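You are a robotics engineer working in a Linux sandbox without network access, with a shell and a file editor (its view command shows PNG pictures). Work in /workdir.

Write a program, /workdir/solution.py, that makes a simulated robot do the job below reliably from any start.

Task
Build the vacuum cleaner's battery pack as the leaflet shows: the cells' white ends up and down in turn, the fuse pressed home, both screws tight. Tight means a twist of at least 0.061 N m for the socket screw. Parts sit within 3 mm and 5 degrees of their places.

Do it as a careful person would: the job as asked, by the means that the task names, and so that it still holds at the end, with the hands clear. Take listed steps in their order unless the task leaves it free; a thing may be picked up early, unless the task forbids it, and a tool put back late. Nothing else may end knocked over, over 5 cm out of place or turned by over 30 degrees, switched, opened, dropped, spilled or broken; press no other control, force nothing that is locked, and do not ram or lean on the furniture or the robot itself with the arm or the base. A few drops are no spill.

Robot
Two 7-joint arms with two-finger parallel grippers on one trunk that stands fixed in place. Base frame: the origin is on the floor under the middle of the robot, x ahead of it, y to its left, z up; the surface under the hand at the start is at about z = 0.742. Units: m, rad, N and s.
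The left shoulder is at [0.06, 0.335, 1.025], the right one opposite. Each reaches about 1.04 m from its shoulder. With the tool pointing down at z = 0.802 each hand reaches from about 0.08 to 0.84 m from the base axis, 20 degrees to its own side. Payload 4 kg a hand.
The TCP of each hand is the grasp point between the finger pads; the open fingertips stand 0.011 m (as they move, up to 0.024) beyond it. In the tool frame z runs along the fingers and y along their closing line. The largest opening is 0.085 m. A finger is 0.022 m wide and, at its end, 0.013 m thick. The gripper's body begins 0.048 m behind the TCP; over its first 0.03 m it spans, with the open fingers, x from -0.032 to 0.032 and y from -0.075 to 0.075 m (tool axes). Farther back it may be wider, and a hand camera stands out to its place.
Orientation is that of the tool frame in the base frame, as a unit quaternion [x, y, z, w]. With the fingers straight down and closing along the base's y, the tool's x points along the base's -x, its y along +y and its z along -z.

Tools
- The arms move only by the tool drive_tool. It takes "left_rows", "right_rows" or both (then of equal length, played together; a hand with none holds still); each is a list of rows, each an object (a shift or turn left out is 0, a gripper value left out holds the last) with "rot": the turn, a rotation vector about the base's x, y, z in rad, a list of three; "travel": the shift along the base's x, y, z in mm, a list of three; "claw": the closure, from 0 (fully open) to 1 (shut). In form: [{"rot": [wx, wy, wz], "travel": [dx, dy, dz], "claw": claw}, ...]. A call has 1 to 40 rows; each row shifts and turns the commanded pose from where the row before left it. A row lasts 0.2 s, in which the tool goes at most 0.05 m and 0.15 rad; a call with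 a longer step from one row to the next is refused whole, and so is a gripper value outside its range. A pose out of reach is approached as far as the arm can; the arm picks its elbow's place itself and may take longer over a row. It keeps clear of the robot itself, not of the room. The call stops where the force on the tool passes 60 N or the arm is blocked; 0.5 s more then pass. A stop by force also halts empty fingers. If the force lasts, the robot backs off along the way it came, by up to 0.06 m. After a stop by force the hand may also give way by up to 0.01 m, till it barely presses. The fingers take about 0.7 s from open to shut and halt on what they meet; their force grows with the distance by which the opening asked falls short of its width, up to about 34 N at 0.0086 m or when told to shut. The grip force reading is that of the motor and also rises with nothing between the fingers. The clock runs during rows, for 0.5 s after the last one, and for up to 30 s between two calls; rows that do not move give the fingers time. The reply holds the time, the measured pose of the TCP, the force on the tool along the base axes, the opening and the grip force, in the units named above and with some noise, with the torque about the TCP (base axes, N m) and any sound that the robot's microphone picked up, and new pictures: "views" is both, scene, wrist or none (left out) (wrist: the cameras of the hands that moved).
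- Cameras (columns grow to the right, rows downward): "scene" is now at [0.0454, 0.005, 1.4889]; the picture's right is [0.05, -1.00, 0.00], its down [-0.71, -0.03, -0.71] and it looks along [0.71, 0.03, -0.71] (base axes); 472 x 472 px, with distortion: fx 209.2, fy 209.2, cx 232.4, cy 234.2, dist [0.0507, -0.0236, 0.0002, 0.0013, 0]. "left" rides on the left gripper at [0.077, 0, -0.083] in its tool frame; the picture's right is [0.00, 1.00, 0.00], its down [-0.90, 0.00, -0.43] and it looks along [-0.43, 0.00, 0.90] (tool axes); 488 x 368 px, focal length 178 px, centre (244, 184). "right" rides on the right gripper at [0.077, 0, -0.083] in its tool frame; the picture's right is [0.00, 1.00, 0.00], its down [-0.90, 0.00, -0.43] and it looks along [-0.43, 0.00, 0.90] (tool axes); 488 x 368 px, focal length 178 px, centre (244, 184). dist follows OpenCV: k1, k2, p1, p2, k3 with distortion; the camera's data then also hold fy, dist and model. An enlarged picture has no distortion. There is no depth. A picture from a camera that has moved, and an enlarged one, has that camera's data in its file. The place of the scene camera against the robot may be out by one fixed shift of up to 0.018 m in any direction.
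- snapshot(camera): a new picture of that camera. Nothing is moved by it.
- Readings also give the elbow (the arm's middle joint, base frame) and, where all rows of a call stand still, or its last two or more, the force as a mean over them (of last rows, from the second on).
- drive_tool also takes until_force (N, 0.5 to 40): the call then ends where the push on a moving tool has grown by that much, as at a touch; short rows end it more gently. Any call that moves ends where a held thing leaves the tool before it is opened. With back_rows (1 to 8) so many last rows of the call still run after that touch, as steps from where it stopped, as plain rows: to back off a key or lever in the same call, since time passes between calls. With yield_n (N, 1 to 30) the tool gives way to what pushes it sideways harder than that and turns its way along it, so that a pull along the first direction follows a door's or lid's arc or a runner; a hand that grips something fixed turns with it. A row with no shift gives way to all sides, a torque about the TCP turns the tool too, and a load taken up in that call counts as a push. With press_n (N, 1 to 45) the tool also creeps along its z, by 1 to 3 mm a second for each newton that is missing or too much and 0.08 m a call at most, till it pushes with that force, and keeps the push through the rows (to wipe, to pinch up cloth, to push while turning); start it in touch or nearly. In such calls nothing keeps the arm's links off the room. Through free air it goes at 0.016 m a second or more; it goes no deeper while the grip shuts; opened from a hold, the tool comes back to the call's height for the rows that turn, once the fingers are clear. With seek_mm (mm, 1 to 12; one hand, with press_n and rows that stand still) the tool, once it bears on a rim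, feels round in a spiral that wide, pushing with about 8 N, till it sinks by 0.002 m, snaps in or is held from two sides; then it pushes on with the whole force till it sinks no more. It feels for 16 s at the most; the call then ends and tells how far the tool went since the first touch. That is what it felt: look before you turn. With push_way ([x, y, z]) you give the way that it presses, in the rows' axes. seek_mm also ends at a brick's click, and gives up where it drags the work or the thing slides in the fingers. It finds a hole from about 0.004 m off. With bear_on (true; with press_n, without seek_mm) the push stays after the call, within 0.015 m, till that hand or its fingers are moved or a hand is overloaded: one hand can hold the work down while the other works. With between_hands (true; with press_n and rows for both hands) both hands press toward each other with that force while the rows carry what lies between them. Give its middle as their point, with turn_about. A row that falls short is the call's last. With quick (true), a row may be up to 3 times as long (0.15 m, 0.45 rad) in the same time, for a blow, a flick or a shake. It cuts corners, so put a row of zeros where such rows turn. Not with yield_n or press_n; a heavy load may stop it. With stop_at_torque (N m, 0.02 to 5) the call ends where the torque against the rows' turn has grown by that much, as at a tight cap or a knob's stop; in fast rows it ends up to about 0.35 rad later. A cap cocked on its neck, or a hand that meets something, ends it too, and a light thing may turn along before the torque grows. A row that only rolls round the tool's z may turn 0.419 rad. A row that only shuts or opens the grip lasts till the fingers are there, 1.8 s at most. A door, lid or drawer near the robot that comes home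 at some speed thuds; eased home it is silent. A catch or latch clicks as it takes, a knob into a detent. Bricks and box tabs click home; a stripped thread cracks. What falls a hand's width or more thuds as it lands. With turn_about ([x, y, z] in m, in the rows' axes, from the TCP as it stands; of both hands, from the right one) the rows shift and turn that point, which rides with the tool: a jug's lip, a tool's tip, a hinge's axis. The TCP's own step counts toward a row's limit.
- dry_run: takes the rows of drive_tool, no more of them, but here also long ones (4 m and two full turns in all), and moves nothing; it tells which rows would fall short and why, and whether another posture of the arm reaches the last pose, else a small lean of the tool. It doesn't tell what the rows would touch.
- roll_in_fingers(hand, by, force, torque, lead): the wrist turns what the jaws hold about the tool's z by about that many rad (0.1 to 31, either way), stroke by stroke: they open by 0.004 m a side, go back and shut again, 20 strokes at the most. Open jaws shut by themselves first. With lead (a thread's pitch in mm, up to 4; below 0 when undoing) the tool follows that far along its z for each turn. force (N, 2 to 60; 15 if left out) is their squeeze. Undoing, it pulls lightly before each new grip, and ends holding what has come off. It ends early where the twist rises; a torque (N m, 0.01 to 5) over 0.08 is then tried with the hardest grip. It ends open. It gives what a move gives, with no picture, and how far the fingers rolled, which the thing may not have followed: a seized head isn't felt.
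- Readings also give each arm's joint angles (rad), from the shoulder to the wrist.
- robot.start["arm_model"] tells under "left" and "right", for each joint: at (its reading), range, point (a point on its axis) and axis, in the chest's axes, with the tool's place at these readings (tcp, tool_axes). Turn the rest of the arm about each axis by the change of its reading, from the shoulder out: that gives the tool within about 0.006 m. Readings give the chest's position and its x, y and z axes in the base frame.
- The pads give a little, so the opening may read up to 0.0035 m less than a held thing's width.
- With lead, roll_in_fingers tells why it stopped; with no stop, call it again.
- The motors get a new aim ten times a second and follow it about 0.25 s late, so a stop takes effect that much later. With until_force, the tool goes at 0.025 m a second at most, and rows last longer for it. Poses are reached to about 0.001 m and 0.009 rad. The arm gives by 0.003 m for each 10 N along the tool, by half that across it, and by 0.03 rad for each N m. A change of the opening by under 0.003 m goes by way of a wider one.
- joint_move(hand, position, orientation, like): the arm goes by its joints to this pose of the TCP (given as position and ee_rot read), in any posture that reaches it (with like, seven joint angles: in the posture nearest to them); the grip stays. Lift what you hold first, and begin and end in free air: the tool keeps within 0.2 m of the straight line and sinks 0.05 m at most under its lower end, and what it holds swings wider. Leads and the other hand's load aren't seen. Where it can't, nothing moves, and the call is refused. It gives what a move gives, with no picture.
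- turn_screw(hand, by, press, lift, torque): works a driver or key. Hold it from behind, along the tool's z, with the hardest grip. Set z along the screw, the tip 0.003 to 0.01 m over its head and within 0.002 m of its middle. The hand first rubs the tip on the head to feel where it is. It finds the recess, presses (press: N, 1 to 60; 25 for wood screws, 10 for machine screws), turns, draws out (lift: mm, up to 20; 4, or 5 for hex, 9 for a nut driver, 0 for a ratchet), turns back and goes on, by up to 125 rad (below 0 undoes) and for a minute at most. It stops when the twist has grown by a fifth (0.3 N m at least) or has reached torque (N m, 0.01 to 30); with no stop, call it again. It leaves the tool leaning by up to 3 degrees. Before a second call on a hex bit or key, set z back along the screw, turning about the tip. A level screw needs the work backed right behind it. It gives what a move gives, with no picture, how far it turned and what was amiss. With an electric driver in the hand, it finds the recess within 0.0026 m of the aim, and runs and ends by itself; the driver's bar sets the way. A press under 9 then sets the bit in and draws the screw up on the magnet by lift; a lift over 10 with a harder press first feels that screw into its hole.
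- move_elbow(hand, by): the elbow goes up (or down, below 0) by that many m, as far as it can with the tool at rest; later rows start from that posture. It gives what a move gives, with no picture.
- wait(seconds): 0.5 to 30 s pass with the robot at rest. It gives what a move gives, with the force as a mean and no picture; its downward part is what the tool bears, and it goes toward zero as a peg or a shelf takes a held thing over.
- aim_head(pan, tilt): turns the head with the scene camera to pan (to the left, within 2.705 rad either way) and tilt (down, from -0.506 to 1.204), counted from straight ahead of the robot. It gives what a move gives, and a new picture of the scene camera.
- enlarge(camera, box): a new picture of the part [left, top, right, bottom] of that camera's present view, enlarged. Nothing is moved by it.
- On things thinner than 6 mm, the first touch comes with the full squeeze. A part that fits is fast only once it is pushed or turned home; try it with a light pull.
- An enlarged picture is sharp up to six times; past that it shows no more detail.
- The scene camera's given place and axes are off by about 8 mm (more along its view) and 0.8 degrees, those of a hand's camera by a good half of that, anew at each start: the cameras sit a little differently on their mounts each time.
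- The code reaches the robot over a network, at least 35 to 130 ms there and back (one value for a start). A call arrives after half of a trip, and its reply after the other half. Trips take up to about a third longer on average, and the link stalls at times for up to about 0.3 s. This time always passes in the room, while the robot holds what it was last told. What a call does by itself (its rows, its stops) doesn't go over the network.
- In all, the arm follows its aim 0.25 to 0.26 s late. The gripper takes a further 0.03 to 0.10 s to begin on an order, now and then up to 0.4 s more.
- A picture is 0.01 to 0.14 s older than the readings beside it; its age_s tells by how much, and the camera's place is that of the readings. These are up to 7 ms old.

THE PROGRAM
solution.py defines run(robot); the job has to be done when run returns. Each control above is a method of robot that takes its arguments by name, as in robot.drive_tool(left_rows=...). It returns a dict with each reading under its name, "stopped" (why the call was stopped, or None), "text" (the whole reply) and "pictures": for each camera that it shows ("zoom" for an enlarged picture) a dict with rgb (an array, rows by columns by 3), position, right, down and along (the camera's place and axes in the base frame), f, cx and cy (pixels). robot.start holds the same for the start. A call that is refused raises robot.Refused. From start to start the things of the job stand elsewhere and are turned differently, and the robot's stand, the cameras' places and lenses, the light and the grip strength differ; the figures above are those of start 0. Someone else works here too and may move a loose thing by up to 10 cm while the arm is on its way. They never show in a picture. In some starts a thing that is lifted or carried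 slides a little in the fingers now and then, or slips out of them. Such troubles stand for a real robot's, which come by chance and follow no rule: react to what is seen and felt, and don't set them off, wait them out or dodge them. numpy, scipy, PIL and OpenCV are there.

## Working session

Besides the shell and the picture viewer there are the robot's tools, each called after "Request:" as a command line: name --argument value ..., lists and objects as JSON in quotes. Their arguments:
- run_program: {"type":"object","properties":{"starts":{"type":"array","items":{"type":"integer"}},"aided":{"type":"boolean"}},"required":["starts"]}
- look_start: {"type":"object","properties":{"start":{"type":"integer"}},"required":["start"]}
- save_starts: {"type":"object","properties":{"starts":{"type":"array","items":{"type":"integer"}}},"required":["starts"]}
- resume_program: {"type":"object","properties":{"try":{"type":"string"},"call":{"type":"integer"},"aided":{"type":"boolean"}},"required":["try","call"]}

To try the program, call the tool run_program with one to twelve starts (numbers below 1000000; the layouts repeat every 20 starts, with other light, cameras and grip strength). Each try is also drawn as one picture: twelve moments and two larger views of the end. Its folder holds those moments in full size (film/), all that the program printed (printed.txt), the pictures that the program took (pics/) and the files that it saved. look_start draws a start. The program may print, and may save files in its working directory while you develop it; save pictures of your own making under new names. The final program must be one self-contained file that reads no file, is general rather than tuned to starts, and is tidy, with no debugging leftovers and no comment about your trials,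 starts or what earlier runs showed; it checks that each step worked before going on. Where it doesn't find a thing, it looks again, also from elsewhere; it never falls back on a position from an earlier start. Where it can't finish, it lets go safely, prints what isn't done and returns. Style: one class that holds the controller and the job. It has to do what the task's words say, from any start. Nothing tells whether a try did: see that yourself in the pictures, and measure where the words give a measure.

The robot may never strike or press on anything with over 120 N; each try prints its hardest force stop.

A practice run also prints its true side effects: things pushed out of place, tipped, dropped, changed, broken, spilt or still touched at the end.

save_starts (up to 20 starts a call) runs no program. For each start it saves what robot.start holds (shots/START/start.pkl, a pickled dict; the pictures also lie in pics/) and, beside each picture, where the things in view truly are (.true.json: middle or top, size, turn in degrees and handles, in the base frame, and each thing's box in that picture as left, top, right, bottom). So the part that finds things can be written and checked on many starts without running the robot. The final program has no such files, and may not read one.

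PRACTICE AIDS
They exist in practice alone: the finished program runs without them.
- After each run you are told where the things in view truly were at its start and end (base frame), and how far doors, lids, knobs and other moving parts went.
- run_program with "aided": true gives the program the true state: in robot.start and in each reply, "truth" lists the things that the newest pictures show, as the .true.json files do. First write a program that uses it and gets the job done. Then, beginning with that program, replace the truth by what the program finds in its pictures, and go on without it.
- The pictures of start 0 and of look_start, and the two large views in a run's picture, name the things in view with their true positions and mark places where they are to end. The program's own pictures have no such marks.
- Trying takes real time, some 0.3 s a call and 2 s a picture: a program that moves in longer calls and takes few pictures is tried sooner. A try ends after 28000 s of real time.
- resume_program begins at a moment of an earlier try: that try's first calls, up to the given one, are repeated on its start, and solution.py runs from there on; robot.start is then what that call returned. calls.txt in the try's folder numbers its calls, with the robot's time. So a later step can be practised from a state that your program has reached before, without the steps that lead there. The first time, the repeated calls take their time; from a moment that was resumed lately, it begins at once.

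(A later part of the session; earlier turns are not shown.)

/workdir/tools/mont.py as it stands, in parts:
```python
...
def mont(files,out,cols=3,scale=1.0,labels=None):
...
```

View /workdir/tmp/a.png

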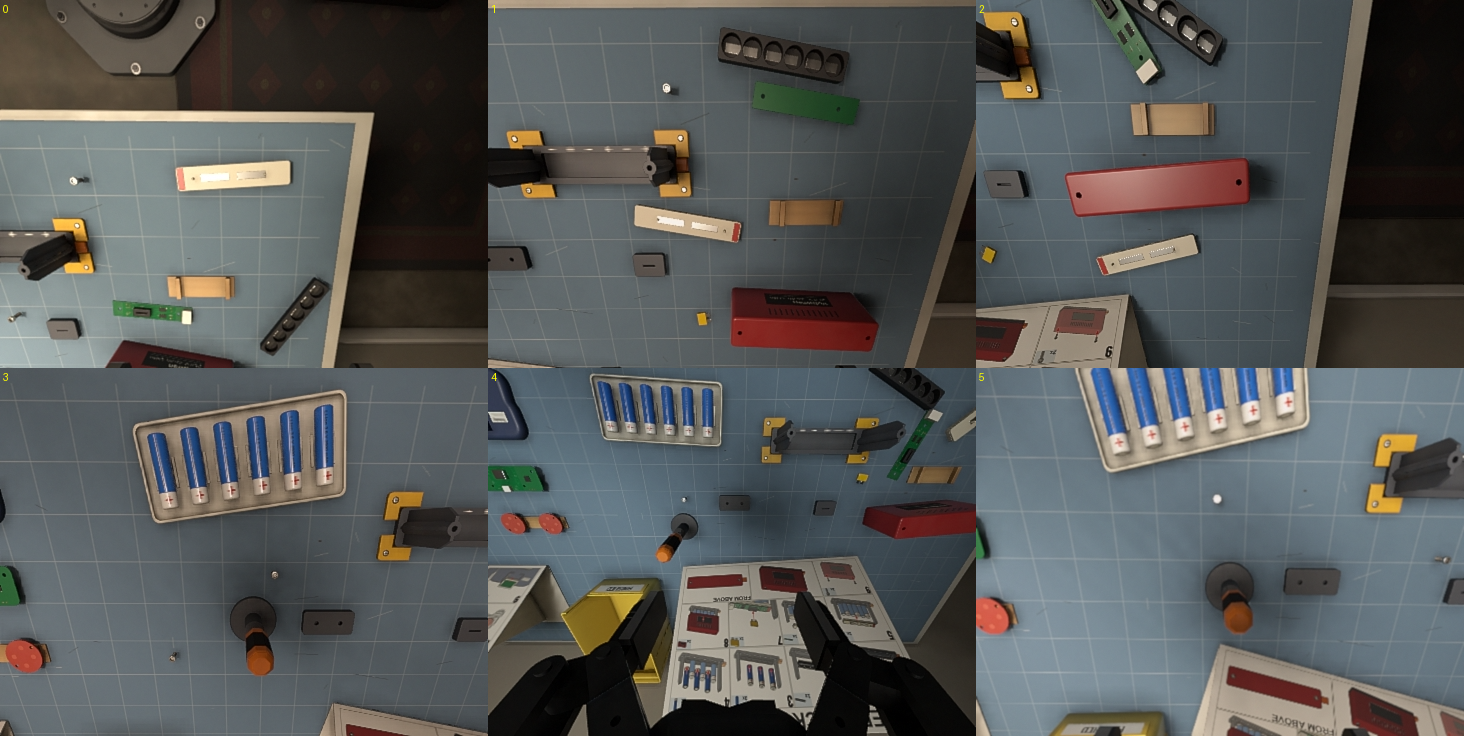

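```bash
cd /workdir && ls && cat tools/base.py && cat tools/mont.py && cat tools/cal0.py
```

```text
pics
runs
shots
solution.py
start0
tmp
tools
import numpy as np, pickle, math, time
from scipy.spatial.transform import Rotation as Rot
DOWN=np.diag([-1.,1,-1])
def rz(a): return Rot.from_rotvec([0,0,a]).as_matrix()
def ry(a): return Rot.from_rotvec([0,a,0]).as_matrix()
def rx(a): return Rot.from_rotvec([a,0,0]).as_matrix()
class B:
    def __init__(s,robot):
        s.robot=robot; s.r=robot.start; s.log=[]
    def pose(s,h): return np.array(s.r[h+'_position']),Rot.from_quat(s.r[h+'_ee_rot']).as_matrix()
    def rows(s,h,p,R,step=0.045,rstep=0.14,claw=None,n=None):
        p0,R0=s.pose(h)
        d=np.array(p)-p0; w=Rot.from_matrix((R0 if R is None else R)@R0.T).as_rotvec()
        n=n or max(1,math.ceil(np.linalg.norm(d)/step),math.ceil(np.linalg.norm(w)/rstep))
        rows=[{'travel':list(d*1000/n),'rot':list(w/n)} for i in range(n)]
        if claw is not None: rows[0]['claw']=claw
        return rows
    def move(s,h,p,R=None,step=0.045,claw=None,**kw):
        s.r=s.robot.drive_tool(**{h+'_rows':s.rows(h,p,R,step,claw=claw)},**kw)
        if s.r['stopped']: print('stopped',s.r['stopped'])
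        return s.r
    def both(s,pl,Rl,pr,Rr):
        n=max(len(s.rows('left',pl,Rl)),len(s.rows('right',pr,Rr)))
        s.r=s.robot.drive_tool(left_rows=s.rows('left',pl,Rl,n=n),right_rows=s.rows('right',pr,Rr,n=n))
        if s.r['stopped']: print('stopped',s.r['stopped'])
    def claw(s,h,c):
        s.r=s.robot.drive_tool(**{h+'_rows':[{'claw':c}]}); return s.r
    def snap(s,cam,tag=''):
        r=s.robot.snapshot(camera=cam); s.log.append((tag,cam,{k:v for k,v in r.items()})); return r
    def zoom(s,cam,box,tag=''):
        r=s.robot.enlarge(camera=cam,box=[int(b) for b in box]); s.log.append((tag,cam,{k:v for k,v in r.items()})); return r
    def save(s): pickle.dump(s.log,open('log.pkl','wb'))
def proj(pic,P):
    d=np.asarray(P)-pic['position']; z=d@pic['along']
    return np.stack([pic['cx']+pic['f']*(d@pic['right'])/z,pic['cy']+pic['f']*(d@pic['down'])/z],-1)
import sys, numpy as np
from PIL import Image, ImageDraw
def mont(files,out,cols=3,scale=1.0,labels=None):
    ims=[Image.open(f).convert('RGB') if isinstance(f,str) else Image.fromarray(f) for f in files]
    ims=[i.resize((int(i.width*scale),int(i.height*scale)),Image.LANCZOS) for i in ims]
    w=max(i.width for i in ims);h=max(i.height for i in ims)
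    rows=(len(ims)+cols-1)//cols
    M=Image.new('RGB',(w*cols,h*rows))
    for k,i in enumerate(ims):
        M.paste(i,((k%cols)*w,(k//cols)*h))
        l=labels[k] if labels else (files[k].split('/')[-1] if isinstance(files[k],str) else str(k))
        ImageDraw.Draw(M).text(((k%cols)*w+3,(k//cols)*h+3),l,fill=(255,255,0))
    M.save(out)
if __name__=='__main__':
    mont(sys.argv[4:],sys.argv[1],int(sys.argv[2]),float(sys.argv[3]))
import sys,pickle,numpy as np,cv2
from scipy.spatial.transform import Rotation as Rot
from scipy.optimize import least_squares
from scipy.ndimage import map_coordinates
np.set_printoptions(precision=3,suppress=True,linewidth=160)
def mkview(e):
    p=list(e[2]['pictures'].values())[0]
    R=np.array([p['right'],p['down'],p['along']]).T
    u,s,vt=np.linalg.svd(R)
    return dict(img=p['rgb'].astype(np.float32),C0=np.array(p['position']),R0=u@vt,f=p['f'],c=np.array([p['cx'],p['cy']]))
def cam(v,he):
    return v['C0']+v['R0']@he[:3], v['R0']@Rot.from_rotvec(he[3:6]).as_matrix()
def proj(v,he,P):
    C,R=cam(v,he); q=(P-C)@R
    k=he[6] if len(he)>6 else 0
    d=he[7:9] if len(he)>7 else 0
    return v['c']-0.5+d+v['f']*(1+k)*q[...,:2]/q[...,2:]
def samp(img,uv):
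    sh=uv.shape[:-1]; uv=uv.reshape(-1,2).astype(np.float32)
    n=len(uv); pad=(-n)%1000
    uv=np.vstack([uv,np.zeros((pad,2),np.float32)]).reshape(-1,1000,2)
    o=cv2.remap(img,uv[...,0],uv[...,1],cv2.INTER_CUBIC,borderMode=cv2.BORDER_CONSTANT)
    return o.reshape((-1,)+img.shape[2:])[:n].reshape(sh+img.shape[2:])
def ridge(v):
    im=v['img']; g=np.log(im[...,0]+10)
    b=cv2.GaussianBlur(im,(0,0),1)
    mat=((b[...,2]>b[...,0]*1.12)&(b[...,2]<b[...,0]*2)&(b[...,1]>b[...,0]*1.05)&(b[...,2]>40)).astype(np.uint8)
    mat=cv2.erode(mat,np.ones((7,7)))
    v['mat']=mat.astype(np.float32); v['ridge']=(cv2.GaussianBlur(g,(0,0),0.6)-cv2.GaussianBlur(g,(0,0),2))*mat
def gridpts(g,idx):
    # idx: (N,2) grid coords in pitches
    c,s=np.cos(g[2]),np.sin(g[2]); q=idx*g[4]
    return np.stack([g[0]+c*q[:,0]-s*q[:,1],g[1]+s*q[:,0]+c*q[:,1],np.full(len(q),g[3])],1)
if __name__=='__main__':
    L=pickle.load(open(sys.argv[1],'rb'))
    V=[mkview(e) for e in L if e[0]=='cal']
    for v in V: ridge(v)
    he=np.zeros(9)
    xs=np.arange(0.3,0.7,0.001); ys=np.arange(0,0.4,0.001)
    P=np.stack(list(np.meshgrid(xs,ys,indexing='ij'))+[np.full((len(xs),len(ys)),0.742)],-1)[:400,:400]
    offs=[]
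    for v in V:
        r=samp(v['ridge'],proj(v,he,P))
        o=[r.sum(1).reshape(-1,50).sum(0).argmax(),r.sum(0).reshape(-1,50).sum(0).argmax()]
        offs.append(o)
    print(offs)
    t=np.arange(-6,6,0.1); t=t[np.abs(t-np.round(t))>0.08]
    ln=np.arange(-6,7)
    A=np.array([(a,b) for a in ln for b in t]); idx=np.vstack([A,A[:,::-1]]); tan=np.vstack([np.tile([0,1],(len(A),1)),np.tile([1,0],(len(A),1))])
    g=np.array([0.5+offs[0][0]/1000,0.2+offs[0][1]/1000,0,0.742,0.05])
    def measure(v,he,g,rng):
        uv=proj(v,he,gridpts(g,idx)); d=proj(v,he,gridpts(g,idx+0.01*tan))-uv; d/=np.linalg.norm(d,axis=1)[:,None]; n=np.stack([-d[:,1],d[:,0]],1)
        ok=samp(v['mat'],uv)>0.9
        s=np.arange(-rng,rng+.01,0.25)
        pr=sum(samp(v['ridge'],uv[ok,None]+n[ok,None]*s[None,:,None]+k*d[ok,None]) for k in(-1,0,1))/3
        k=pr[:,1:-1].argmax(1)+1; i=np.arange(len(k)); a,b,c=pr[i,k-1],pr[i,k],pr[i,k+1]
        off=s[k]+0.25*np.clip((a-c)/(2*(a-2*b+c)-1e-9),-1,1)
        good=b>0.02
        return idx[ok][good],n[ok][good],((uv[ok]+n[ok]*off[:,None])*n[ok]).sum(1)[good]
    for free in ([0,1,2,3,4,5,9,10,11,12],[0,1,2,3,4,5,9,10,11,12,13],[0,1,2,3,4,5,6,7,8,9,10,11,12,13]):
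        x=np.r_[he,g]
        for rng in(9,4,2,1.5):
            M=[measure(v,x[:9],x[9:],rng) for v in V]
            def res(z):
                y=x.copy(); y[free]=z
                return np.concatenate([(proj(v,y[:9],gridpts(y[9:],m[0]))*m[1]).sum(1)-m[2] for v,m in zip(V,M)])
            r=least_squares(res,x[free],loss='cauchy',f_scale=rng/8,x_scale=1e-3); x[free]=r.x
        print('t mm',x[:3]*1000,'w mrad',x[3:6]*1000,'f',x[6]*1000,'c',x[7:9],'grid',x[9:]*1000,'mad',np.median(np.abs(r.fun)),len(r.fun))
        for v,m in zip(V,M):
            def res1(z):
                y=x[:9].copy(); y[:6]+=z
                return (proj(v,y,gridpts(x[9:],m[0]))*m[1]).sum(1)-m[2]
            r=least_squares(res1,np.zeros(6),loss='cauchy',f_scale=0.2,x_scale=1e-3)
            if len(free)!=11: print('   ',v['R0']@r.x[:3]*1000,v['R0']@r.x[3:]*1000,np.median(np.abs(r.fun)).round(3),len(r.fun))
        if len(free)==10: pickle.dump(x,open('tmp/he8.pkl','wb'))
```

```bash
cd /workdir && cat tools/meas.py && ls runs shots/0 shots/0/pics && cat shots/0/pics/000_scene.true.json | head -c 5000
```

```text
import sys; sys.path.insert(0,'tools')
from cal0 import *
from scipy.optimize import minimize
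from PIL import Image,ImageDraw
def ortho(v,he,c,yaw,z,w,h,res):
    a=(np.arange(int(w/res))+.5)*res-w/2; b=h/2-(np.arange(int(h/res))+.5)*res
    A,B=np.meshgrid(a,b); cs,sn=np.cos(yaw),np.sin(yaw)
    P=np.stack([c[0]+cs*A-sn*B,c[1]+sn*A+cs*B,np.full(A.shape,z)],-1)/1000
    return np.clip(samp(v['img'],proj(v,he,P)),0,255).astype(np.uint8)
def ticks(im,w,h,res,step=5):
    I=Image.fromarray(im); d=ImageDraw.Draw(I)
    for t in range(-200,201,1):
        x=(t+w/2)/res; y=(h/2-t)/res; l=10 if t%step==0 else 4
        d.line([x,0,x,l],fill=(255,255,0)); d.line([0,y,l,y],fill=(255,255,0))
        if t%10==0: d.text((x-5,11),str(t),fill=(255,255,0)); d.text((12,y-5),str(t),fill=(255,255,0))
    return np.array(I)
def curve(kind,p):
    if kind=='circ':
        t=np.linspace(0,2*np.pi,90,endpoint=False); n=np.stack([np.cos(t),np.sin(t),0*t],1)
        return np.array([p[0],p[1],p[2]])+p[3]*n,n
    x,y,z,a,b,yaw=p; t=np.linspace(-.4,.4,40); o=np.ones(40)*.5
    q=np.vstack([np.c_[t*a,o*b],np.c_[t*a,-o*b],np.c_[o*a,t*b*.8],np.c_[-o*a,t*b*.8]]); n=np.repeat([[0,1],[0,-1],[1,0],[-1,0]],40,0)
    yaw=np.radians(yaw); R=np.array([[np.cos(yaw),-np.sin(yaw)],[np.sin(yaw),np.cos(yaw)]])
    return np.c_[q@R.T+[x,y],np.full(160,z)],np.c_[n@R.T,np.zeros(160)]
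def fit(V,he,kind,p,free=None,sig=(3,1.5,0.8),name=''):
    p=np.array(p,float); free=list(range(len(p))) if free is None else free
    for s in sig:
        I=[cv2.GaussianBlur(np.log(v['img']+12),(0,0),s) for v in V]
        def cost(z):
            q=p.copy(); q[free]=z; P,n=curve(kind,q); tot=0
            for v,im in zip(V,I):
                uv=proj(v,he,P/1000); T=np.c_[-n[:,1],n[:,0],n[:,2]]; d=proj(v,he,(P+0.1*T)/1000)-uv; d/=np.linalg.norm(d,axis=1)[:,None]; m=np.c_[-d[:,1],d[:,0]]
                ok=(uv[:,0]>4)&(uv[:,0]<483)&(uv[:,1]>4)&(uv[:,1]<363)
                f=lambda u: np.stack([map_coordinates(im[...,k],u.T[::-1],order=1) for k in range(3)],1)
                g=np.linalg.norm(f(uv+m*.7)-f(uv-m*.7),axis=1); tot+=np.sqrt(g[ok]+1e-3).sum()
            return -tot
        z0=p[free]; r=minimize(cost,z0,method='Nelder-Mead',options=dict(initial_simplex=np.vstack([z0,z0+np.eye(len(z0))*s*0.25]),xatol=0.005,fatol=1e-3,maxfev=1500)); p[free]=r.x
    print(name.ljust(14),kind,p.round(2)); return p
runs:
002_start1
003_start0
004_start0
004_start1
004_start2
004_start3
004_start4
004_start5
004_start6
004_start7
004_start8
004_start9
005_start10
005_start11
005_start12
005_start13
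005_start14
005_start15
005_start16
005_start17
005_start18
005_start19
006_start8
007_start8
008_start8

shots/0:
pics
start.pkl

shots/0/pics:
000_left.json
000_left.png
000_left.true.json
000_right.json
000_right.png
000_right.true.json
000_scene.json
000_scene.png
000_scene.true.json
{"time_s": 0.0, "things": [{"name": "lower cell carrier", "centre": [0.44, 0.271, 0.748], "size": [0.13, 0.025, 0.013], "yaw": -112.0, "tilt": 0, "foot_top_z": [0.742, 0.755], "box": [151, 283, 184, 303]}, {"name": "pack cell", "centre": [0.55, -0.12, 0.755], "size": [0.018, 0.018, 0.065], "yaw": -86.0, "tilt": 90, "foot_top_z": [0.746, 0.764], "box": [268, 263, 274, 279]}, {"name": "pack cell", "centre": [0.552, -0.153, 0.755], "size": [0.018, 0.018, 0.065], "yaw": -86.0, "tilt": 90, "foot_top_z": [0.746, 0.764], "box": [276, 263, 283, 279]}, {"name": "pack cell", "centre": [0.554, -0.186, 0.755], "size": [0.018, 0.018, 0.065], "yaw": -86.0, "tilt": 90, "foot_top_z": [0.746, 0.764], "box": [284, 263, 291, 279]}, {"name": "pack cell", "centre": [0.557, -0.219, 0.755], "size": [0.018, 0.018, 0.065], "yaw": -86.0, "tilt": 90, "foot_top_z": [0.746, 0.764], "box": [292, 263, 300, 279]}, {"name": "pack cell", "centre": [0.559, -0.252, 0.755], "size": [0.018, 0.018, 0.065], "yaw": -86.0, "tilt": 90, "foot_top_z": [0.746, 0.764], "box": [300, 263, 309, 280]}, {"name": "pack cell", "centre": [0.561, -0.285, 0.755], "size": [0.018, 0.018, 0.065], "yaw": -86.0, "tilt": 90, "foot_top_z": [0.746, 0.764], "box": [308, 263, 317, 279]}, {"name": "upper cell carrier", "centre": [0.515, 0.274, 0.75], "size": [0.13, 0.025, 0.017], "yaw": -94.0, "tilt": 0, "foot_top_z": [0.742, 0.759], "box": [156, 270, 189, 280]}, {"name": "protection board", "centre": [0.612, 0.341, 0.756], "size": [0.112, 0.024, 0.01],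 "yaw": -34.0, "tilt": 9, "foot_top_z": [0.742, 0.769], "box": [150, 246, 175, 263]}, {"name": "pack hood", "centre": [0.745, 0.303, 0.787], "size": [0.17, 0.04, 0.089], "yaw": 74.0, "tilt": 0, "foot_top_z": [0.742, 0.831], "box": [157, 217, 197, 242]}, {"name": "pack fuse", "centre": [0.742, -0.047, 0.744], "size": [0.019, 0.005, 0.018], "yaw": 105.0, "tilt": 90, "foot_top_z": [0.742, 0.747]}, {"name": "hex screwdriver", "centre": [0.704, -0.202, 0.823], "size": [0.025, 0.025, 0.145], "yaw": -101.0, "tilt": 1, "foot_top_z": [0.75, 0.895], "box": [287, 219, 295, 238]}, {"name": "new cell tray", "centre": [0.556, -0.203, 0.747], "size": [0.212, 0.09, 0.01], "yaw": -86.0, "tilt": 0, "foot_top_z": [0.742, 0.752], "box": [264, 262, 322, 283]}, {"name": "screwdriver stand", "centre": [0.704, -0.203, 0.765], "size": [0.058, 0.058, 0.046], "yaw": -101.0, "tilt": 0, "foot_top_z": [0.742, 0.788], "box": [280, 237, 294, 250]}, {"name": "screw block", "centre": [0.655, -0.095, 0.748], "size": [0.064, 0.03, 0.012], "yaw": -90.0, "tilt": 0, "foot_top_z": [0.742, 0.754], "box": [256, 248, 271, 255]}, {"name": "pack base", "centre": [0.545, 0.062, 0.79], "size": [0.183, 0.04, 0.097], "yaw": -90.0, "tilt": 0, "foot_top_z": [0.742, 0.839], "box": [204, 255, 249, 277]}]}
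```

View /workdir/start0/pics/000_scene.png

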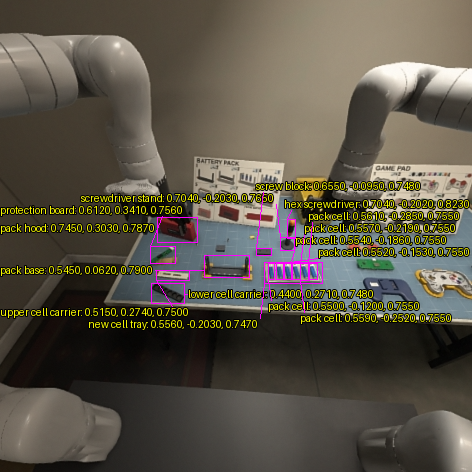

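```bash
cd /workdir && ls runs/006_start8 runs/006_start8/pics | head -80; ls tmp pics; cat solution.py | head -60
```

```text
runs/006_start8:
calls.txt
film
film.png
log.pkl
pics
printed.txt
solution.py

runs/006_start8/pics:
000_left.json
000_left.png
000_right.json
000_right.png
000_scene.json
000_scene.png
005_left.json
005_left.png
008_left.json
008_left.png
012_left.json
012_left.png
016_left.json
016_left.png
019_left.json
019_left.png
023_left.json
023_left.png
026_left.json
026_left.png
030_left.json
030_left.png
033_left.json
033_left.png
037_left.json
037_left.png
041_zoom.json
041_zoom.png
044_zoom.json
044_zoom.png
048_zoom.json
048_zoom.png
051_zoom.json
051_zoom.png
055_zoom.json
055_zoom.png
059_zoom.json
059_zoom.png
062_zoom.json
062_zoom.png
066_zoom.json
066_zoom.png
069_zoom.json
069_zoom.png
073_zoom.json
073_zoom.png
076_zoom.json
076_zoom.png
082_zoom.json
082_zoom.png
086_zoom.json
086_zoom.png
094_zoom.json
094_zoom.png
103_zoom.json
103_zoom.png
106_zoom.json
106_zoom.png
115_zoom.json
115_zoom.png
123_zoom.json
123_zoom.png
127_zoom.json
127_zoom.png
135_zoom.json
135_zoom.png
143_zoom.json
143_zoom.png
146_zoom.json
146_zoom.png
pics:

tmp:
a.png
b.png
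c1.py
c2.py
he8.pkl
lay.png
m1.py
m2.py
m3.py
import numpy as np, pickle, math, time
from scipy.spatial.transform import Rotation as Rot
DOWN=np.diag([-1.,1,-1])
def rz(a): return Rot.from_rotvec([0,0,a]).as_matrix()
def ry(a): return Rot.from_rotvec([0,a,0]).as_matrix()
def rx(a): return Rot.from_rotvec([a,0,0]).as_matrix()
class B:
    def __init__(s,robot):
        s.robot=robot; s.r=robot.start; s.log=[]
    def pose(s,h): return np.array(s.r[h+'_position']),Rot.from_quat(s.r[h+'_ee_rot']).as_matrix()
    def rows(s,h,p,R,step=0.045,rstep=0.14,claw=None,n=None):
        p0,R0=s.pose(h)
        d=np.array(p)-p0; w=Rot.from_matrix((R0 if R is None else R)@R0.T).as_rotvec()
        n=n or max(1,math.ceil(np.linalg.norm(d)/step),math.ceil(np.linalg.norm(w)/rstep))
        rows=[{'travel':list(d*1000/n),'rot':list(w/n)} for i in range(n)]
        if claw is not None: rows[0]['claw']=claw
        return rows
    def move(s,h,p,R=None,step=0.045,claw=None,**kw):
        s.r=s.robot.drive_tool(**{h+'_rows':s.rows(h,p,R,step,claw=claw)},**kw)
        if s.r['stopped']: print('stopped',s.r['stopped'])
        return s.r
    def both(s,pl,Rl,pr,Rr):
        n=max(len(s.rows('left',pl,Rl)),len(s.rows('right',pr,Rr)))
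        s.r=s.robot.drive_tool(left_rows=s.rows('left',pl,Rl,n=n),right_rows=s.rows('right',pr,Rr,n=n))
        if s.r['stopped']: print('stopped',s.r['stopped'])
    def claw(s,h,c):
        s.r=s.robot.drive_tool(**{h+'_rows':[{'claw':c}]}); return s.r
    def snap(s,cam,tag=''):
        r=s.robot.snapshot(camera=cam); s.log.append((tag,cam,{k:v for k,v in r.items()})); return r
    def zoom(s,cam,box,tag=''):
        r=s.robot.enlarge(camera=cam,box=[int(b) for b in box]); s.log.append((tag,cam,{k:v for k,v in r.items()})); return r
    def save(s): pickle.dump(s.log,open('log.pkl','wb'))
def proj(pic,P):
    d=np.asarray(P)-pic['position']; z=d@pic['along']
    return np.stack([pic['cx']+pic['f']*(d@pic['right'])/z,pic['cy']+pic['f']*(d@pic['down'])/z],-1)
def run(robot):
    b=B(robot); out=[]; h='left'; rng=np.random.default_rng(0)
    cp,cR=b.pose(h)
    def go(pts):
        nonlocal cp,cR
        rows=[]
        for p,R,step in pts:
            d=np.array(p)-cp; w=Rot.from_matrix(R@cR.T).as_rotvec(); n=max(1,math.ceil(np.linalg.norm(d)/step),math.ceil(np.linalg.norm(w)/0.14))
            rows+=[{'travel':list(d*1000/n),'rot':list(w/n)}]*n; cp,cR=np.array(p),R
        b.r=robot.drive_tool(left_rows=rows)
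    def err(tag,p,R):
        q,Q=b.pose(h); out.append(f"{tag} t={b.r['time_s']} {np.round((q-p)*1000,1)} {np.round(Rot.from_matrix(Q@R.T).as_rotvec()*1000)}"); return p-q
    R=rz(1.57)@DOWN
    for k in range(6):
        p=np.array([0.45,0.1,0.92])+rng.uniform(-.08,.08,3)*[1,1,0]
        go([(p+[0,0,0.05],R,0.04)]); err('above',p+[0,0,0.05],R)
        go([(p,R,0.01)]); e=err('down',p,R)
        if k%2:
            go([(p+a*np.array([np.cos(i*2.1),np.sin(i*2.1),0]),R,1) for i,a in enumerate(np.linspace(0.002,0,10))]); e=err(' dither',p,R)
        for i in range(4):
            go([(cp+e*0.8,R,1)]); e=err('  corr',p,R)
        for i in range(3):
            p=p-[0,0,0.003]; go([(cp-[0,0,0.003],R,0.001)]); e=err('   dz',p,R)
    open('out.txt','w').write('\n'.join(out))
```

```bash
cd /workdir && python -c "
import sys; sys.path.insert(0,'tools')
import pickle
from mont import mont
L=pickle.load(open('runs/006_start8/log.pkl','rb'))
ims=[list(L[i][2]['pictures'].values())[0]['rgb'] for i in (0,11,14,22,25,28,31,34,37)]
mont(ims,'tmp/a.png',3,1.0,[str(i) for i in (0,11,14,22,25,28,31,34,37)])
"
```

```text
(no output)
```

View /workdir/tmp/a.png

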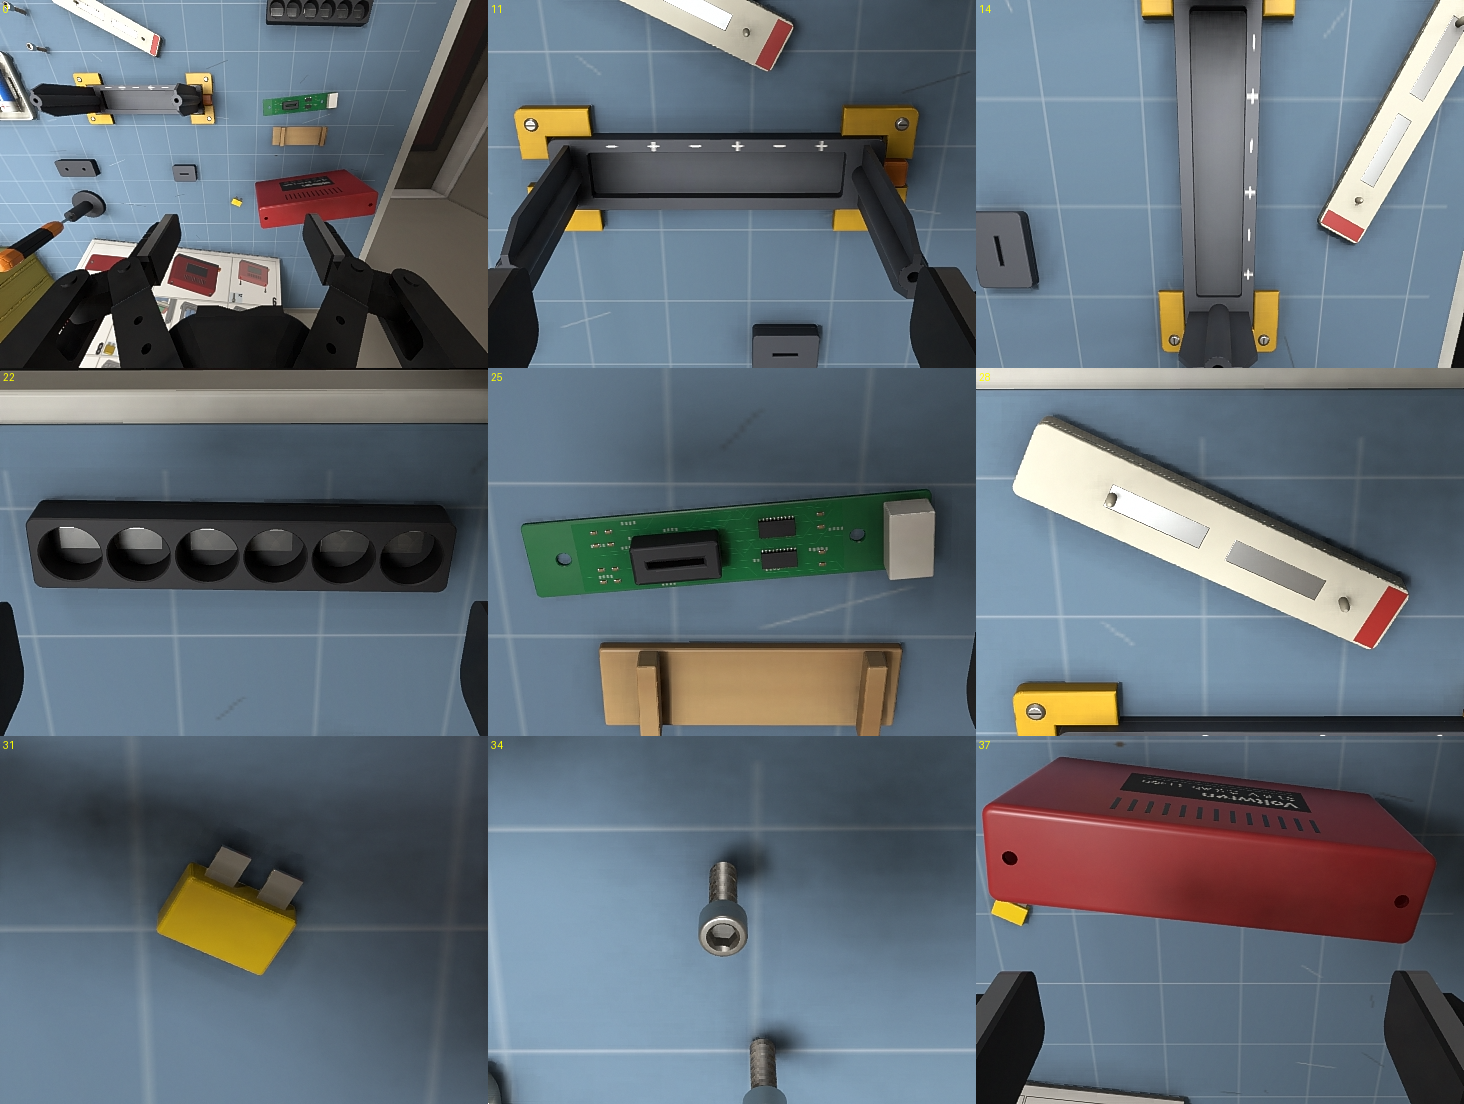

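```bash
cd /workdir && python -c "
import pickle,numpy as np
L=pickle.load(open('runs/004_start8/log.pkl','rb'))
seen={}
for e in L:
    t=e[2].get('truth')
    if t is None: continue
    for th in (t['things'] if isinstance(t,dict) else t):
        seen[(th['name'],tuple(th['centre']))]=th
for k,v in seen.items(): print({a:b for a,b in v.items() if a!='box'})
s=pickle.load(open('shots/8/start.pkl','rb'))
print(s.keys()); print(s['text'][:1500]); print(s['arm_model']['left'])
"; cat tmp/m2.py | head -40
```

```text
{'name': 'lower cell carrier', 'centre': [0.393, 0.296, 0.748], 'size': [0.13, 0.025, 0.013], 'yaw': -91.0, 'tilt': 0, 'foot_top_z': [0.742, 0.755]}
{'name': 'pack cell', 'centre': [0.478, -0.152, 0.755], 'size': [0.018, 0.018, 0.065], 'yaw': -90.0, 'tilt': 90, 'foot_top_z': [0.746, 0.764]}
{'name': 'pack cell', 'centre': [0.478, -0.185, 0.755], 'size': [0.018, 0.018, 0.065], 'yaw': -90.0, 'tilt': 90, 'foot_top_z': [0.746, 0.764]}
{'name': 'pack cell', 'centre': [0.478, -0.218, 0.755], 'size': [0.018, 0.018, 0.065], 'yaw': -90.0, 'tilt': 90, 'foot_top_z': [0.746, 0.764]}
{'name': 'pack cell', 'centre': [0.478, -0.251, 0.755], 'size': [0.018, 0.018, 0.065], 'yaw': -90.0, 'tilt': 90, 'foot_top_z': [0.746, 0.764]}
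{'name': 'pack cell', 'centre': [0.479, -0.284, 0.755], 'size': [0.018, 0.018, 0.065], 'yaw': -90.0, 'tilt': 90, 'foot_top_z': [0.746, 0.764]}
{'name': 'pack cell', 'centre': [0.479, -0.317, 0.755], 'size': [0.018, 0.018, 0.065], 'yaw': -90.0, 'tilt': 90, 'foot_top_z': [0.746, 0.764]}
{'name': 'upper cell carrier', 'centre': [0.402, 0.028, 0.75], 'size': [0.13, 0.025, 0.017], 'yaw': -116.0, 'tilt': 0, 'foot_top_z': [0.742, 0.759]}
{'name': 'protection board', 'centre': [0.501, 0.288, 0.747], 'size': [0.112, 0.024, 0.01], 'yaw': 96.0, 'tilt': 0, 'foot_top_z': [0.742, 0.752]}
{'name': 'pack hood', 'centre': [0.643, 0.309, 0.787], 'size': [0.17, 0.04, 0.089], 'yaw': -81.0, 'tilt': 0, 'foot_top_z': [0.742, 0.831]}
{'name': 'pack fuse', 'centre': [0.676, 0.189, 0.744], 'size': [0.019, 0.005, 0.018], 'yaw': 62.0, 'tilt': 90, 'foot_top_z': [0.742, 0.747]}
{'name': 'socket screw', 'centre': [0.392, -0.083, 0.752], 'size': [0.008, 0.008, 0.021], 'yaw': 54.0, 'tilt': 0, 'foot_top_z': [0.742, 0.763]}
{'name': 'socket screw', 'centre': [0.432, -0.076, 0.752], 'size': [0.008, 0.008, 0.021], 'yaw': 46.0, 'tilt': 0, 'foot_top_z': [0.742, 0.763]}
{'name': 'game pad back shell', 'centre': [0.446, -0.545, 0.753], 'size': [0.156, 0.098, 0.022], 'yaw': -90.0, 'tilt': 0, 'foot_top_z': [0.742, 0.763]}
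{'name': 'game pad board', 'centre': [0.56, -0.54, 0.758], 'size': [0.132, 0.046, 0.008], 'yaw': -90.0, 'tilt': 0, 'foot_top_z': [0.754, 0.762]}
{'name': 'game pad front shell', 'centre': [0.488, -0.765, 0.763], 'size': [0.156, 0.098, 0.022], 'yaw': -90.0, 'tilt': 0, 'foot_top_z': [0.752, 0.774]}
{'name': 'hex screwdriver', 'centre': [0.682, -0.105, 0.823], 'size': [0.025, 0.025, 0.145], 'yaw': -77.0, 'tilt': 1, 'foot_top_z': [0.75, 0.895]}
{'name': 'board rest', 'centre': [0.55, 0.295, 0.748], 'size': [0.09, 0.03, 0.012], 'yaw': -90.0, 'tilt': 0, 'foot_top_z': [0.742, 0.754]}
{'name': 'screw block', 'centre': [0.605, -0.095, 0.748], 'size': [0.064, 0.03, 0.012], 'yaw': -90.0, 'tilt': 0, 'foot_top_z': [0.742, 0.754]}
dict_keys(['stopped', 'text', 'time_s', 'left_position', 'left_ee_rot', 'left_contact_force', 'left_torque', 'left_width', 'left_finger_force', 'left_joint angles', 'left_elbow', 'right_position', 'right_ee_rot', 'right_contact_force', 'right_torque', 'right_width', 'right_finger_force', 'right_joint angles', 'right_elbow', 'chest position', 'chest axes', 'head pan, tilt', 'pictures', 'arm_model'])
time_s: 0.0
left_position: [0.4806, 0.2533, 1.0141]
left_ee_rot: [0.0, 1.0, 0.0, 0.0]
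left_contact_force: [0.6, 0.3, -0.1]
left_torque: [-0.01, 0.04, -0.04]
left_width: 0.0851
left_finger_force: 0.1
left_joint angles: [-0.14, 0.351, -0.442, 1.573, 0.155, 1.253, 2.813]
left_elbow: [0.203, 0.3579, 1.4227]
right_position: [0.421, -0.185, 1.0766]
right_ee_rot: [0.0, 1.0, 0.001, 0.001]
right_contact_force: [0.1, 0.3, -0.9]
right_torque: [-0.02, -0.01, -0.01]
right_width: 0.085
right_finger_force: 0.0
right_joint angles: [-0.349, 0.325, -0.998, 1.525, 0.274, 1.438, 2.48]
right_elbow: [0.179, -0.382, 1.4241]
chest position: [-0.0, 0.0002, 1.0248]
chest axes: [[1.0, 0.0, 0.0], [0.0, 1.0, 0.0], [0.0, 0.0, 1.0]]
head pan, tilt: [0.098, 0.909]
{'at': [-0.14015, 0.35064, -0.44227, 1.57237, 0.15533, 1.2535, 2.81434], 'range': [[-3.05433, 3.05433], [-2.19911, 2.19911], [-3.05433, 3.05433], [0.03491, 2.53073], [-3.05433, 3.05433], [-2.04204, 2.04204], [-3.05433, 3.05433]], 'point': [[0.06, 0.33, -0.1284], [0.0593, 0.3353, 0.0], [0.1299, 0.3517, 0.1976], [0.1998, 0.3558, 0.3961], [0.3856, 0.286, 0.332], [0.4808, 0.2535, 0.2989], [0.4807, 0.2534, 0.1315]], 'axis': [[0.0, 0.0, -1.0], [-0.1396, 0.9902, 0.0], [0.3402, 0.048, 0.9391], [0.2718, 0.951, -0.1471], [0.8997, -0.3054, -0.312], [0.3214, 0.9469, 0.0], [0.0, 0.0, -1.0]], 'slides': [False, False, False, False, False, False, False], 'tcp': [0.4807, 0.2533, -0.0106], 'tool_axes': [[-1.0, -0.0001, 0.0], [-0.0001, 1.0, 0.0], [0.0, 0.0, -1.0]]}
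import sys; sys.path.insert(0,'tools')
from meas import *
L=pickle.load(open('runs/006_start8/log.pkl','rb')); V=[mkview(e) for e in L]; he=pickle.load(open('tmp/he8.pkl','rb'))[:6]
def W(c,yaw,x,y): a=np.radians(yaw); return [c[0]+np.cos(a)*x-np.sin(a)*y,c[1]+np.sin(a)*x+np.cos(a)*y]
def F(ids,kind,p,name,**k): return fit([V[i] for i in ids],he,kind,p,name=name,**k)
F([15,16,17,11,13],'circ',[495,131,838,2.2],'post+ hole')
F([15,16,17],'circ',[495,131,838,5],'post+ out')
F([18,19,20,12],'circ',[495,-21,838,2.2],'post- hole')
F([10,11,12,13,14,15,18],'rect',[495,55,752,131,26,90],'pocket',sig=(1.5,.8))
F([10,11,13,15,18,17,20],'rect',[495,55,752,170,40,90],'base top',sig=(1.5,.8))
for sx in(-1,1):
  for sy in(-1,1):
    F([10,11,12,13,15,16,17,18,19,20],'circ',[495+sx*27,55+sy*91.5,750,3.2],'jig screw',sig=(2,1))
F([21,22,23],'rect',[393.4,296,755,130,24.6,89],'lower top',sig=(1.5,.8))
for k in(-2.5,-.5,2.5): F([21,22,23],'circ',W((393.4,296),-91,21*k,0)+[755,9.8],'lower pocket',sig=(1.5,.8))
F([24,25,26],'rect',W((501,288),96,0,-.4)+[743.6,112,23.6,96],'board',sig=(1.5,.8))
for x in(-46.4,35.6): F([24,25,26],'circ',W((501,288),96,x,-.3)+[743.6,2.2],'board hole',sig=(1.5,.8))
F([24,25,26],'rect',W((501,288),96,-14.5,-.3)+[750,24,11.5,96],'holder',sig=(1.5,.8))
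F([24,25,26],'rect',W((501,288),96,-14.5,-.3)+[750,16.5,3.2,96],'slot',sig=(1.2,.8))
F([24,25,26],'rect',W((501,288),96,48,-.5)+[752,12,20,96],'conn',sig=(2,1.2,.8))
F([27,28,29],'rect',W((402,28),-116,.5,0)+[754,129.6,24.6,-116],'upper',sig=(2,1.2,.8))
F([27,28,29],'rect',W((402,28),-116,-20,0)+[754,33,8,-116],'strip',sig=(2,1.2,.8))
F([27,28,29],'rect',W((402,28),-116,21.3,0)+[754,33,8,-116],'strip',sig=(2,1.2,.8))
F([27,28,29],'rect',W((402,28),-116,-59.2,0)+[754,7.3,23,-116],'red',sig=(2,1.2,.8))
F([30,31,32],'rect',W((676,189),62,-.4,-3.6)+[747,19,12,62],'fuse',sig=(2,1.2))
F([30,31,32],'rect',W((676,189),62,-4.8,5.3)+[744.8,5,6,62],'blade',sig=(2,1.2))
F([33,34,35],'circ',[392,-83,763,4.1],'screw',sig=(3,2,1.2))
F([33,34,35],'circ',[392,-83,763,2.6],'screw in',sig=(2,1.2))
for x in(-76,76): F([36,37,38],'circ',W((620,306),-97,x,0)+[831,2.8],'hood hole')
F([36,37,38],'rect',[620,306,831,170,40,-97],'hood')
```

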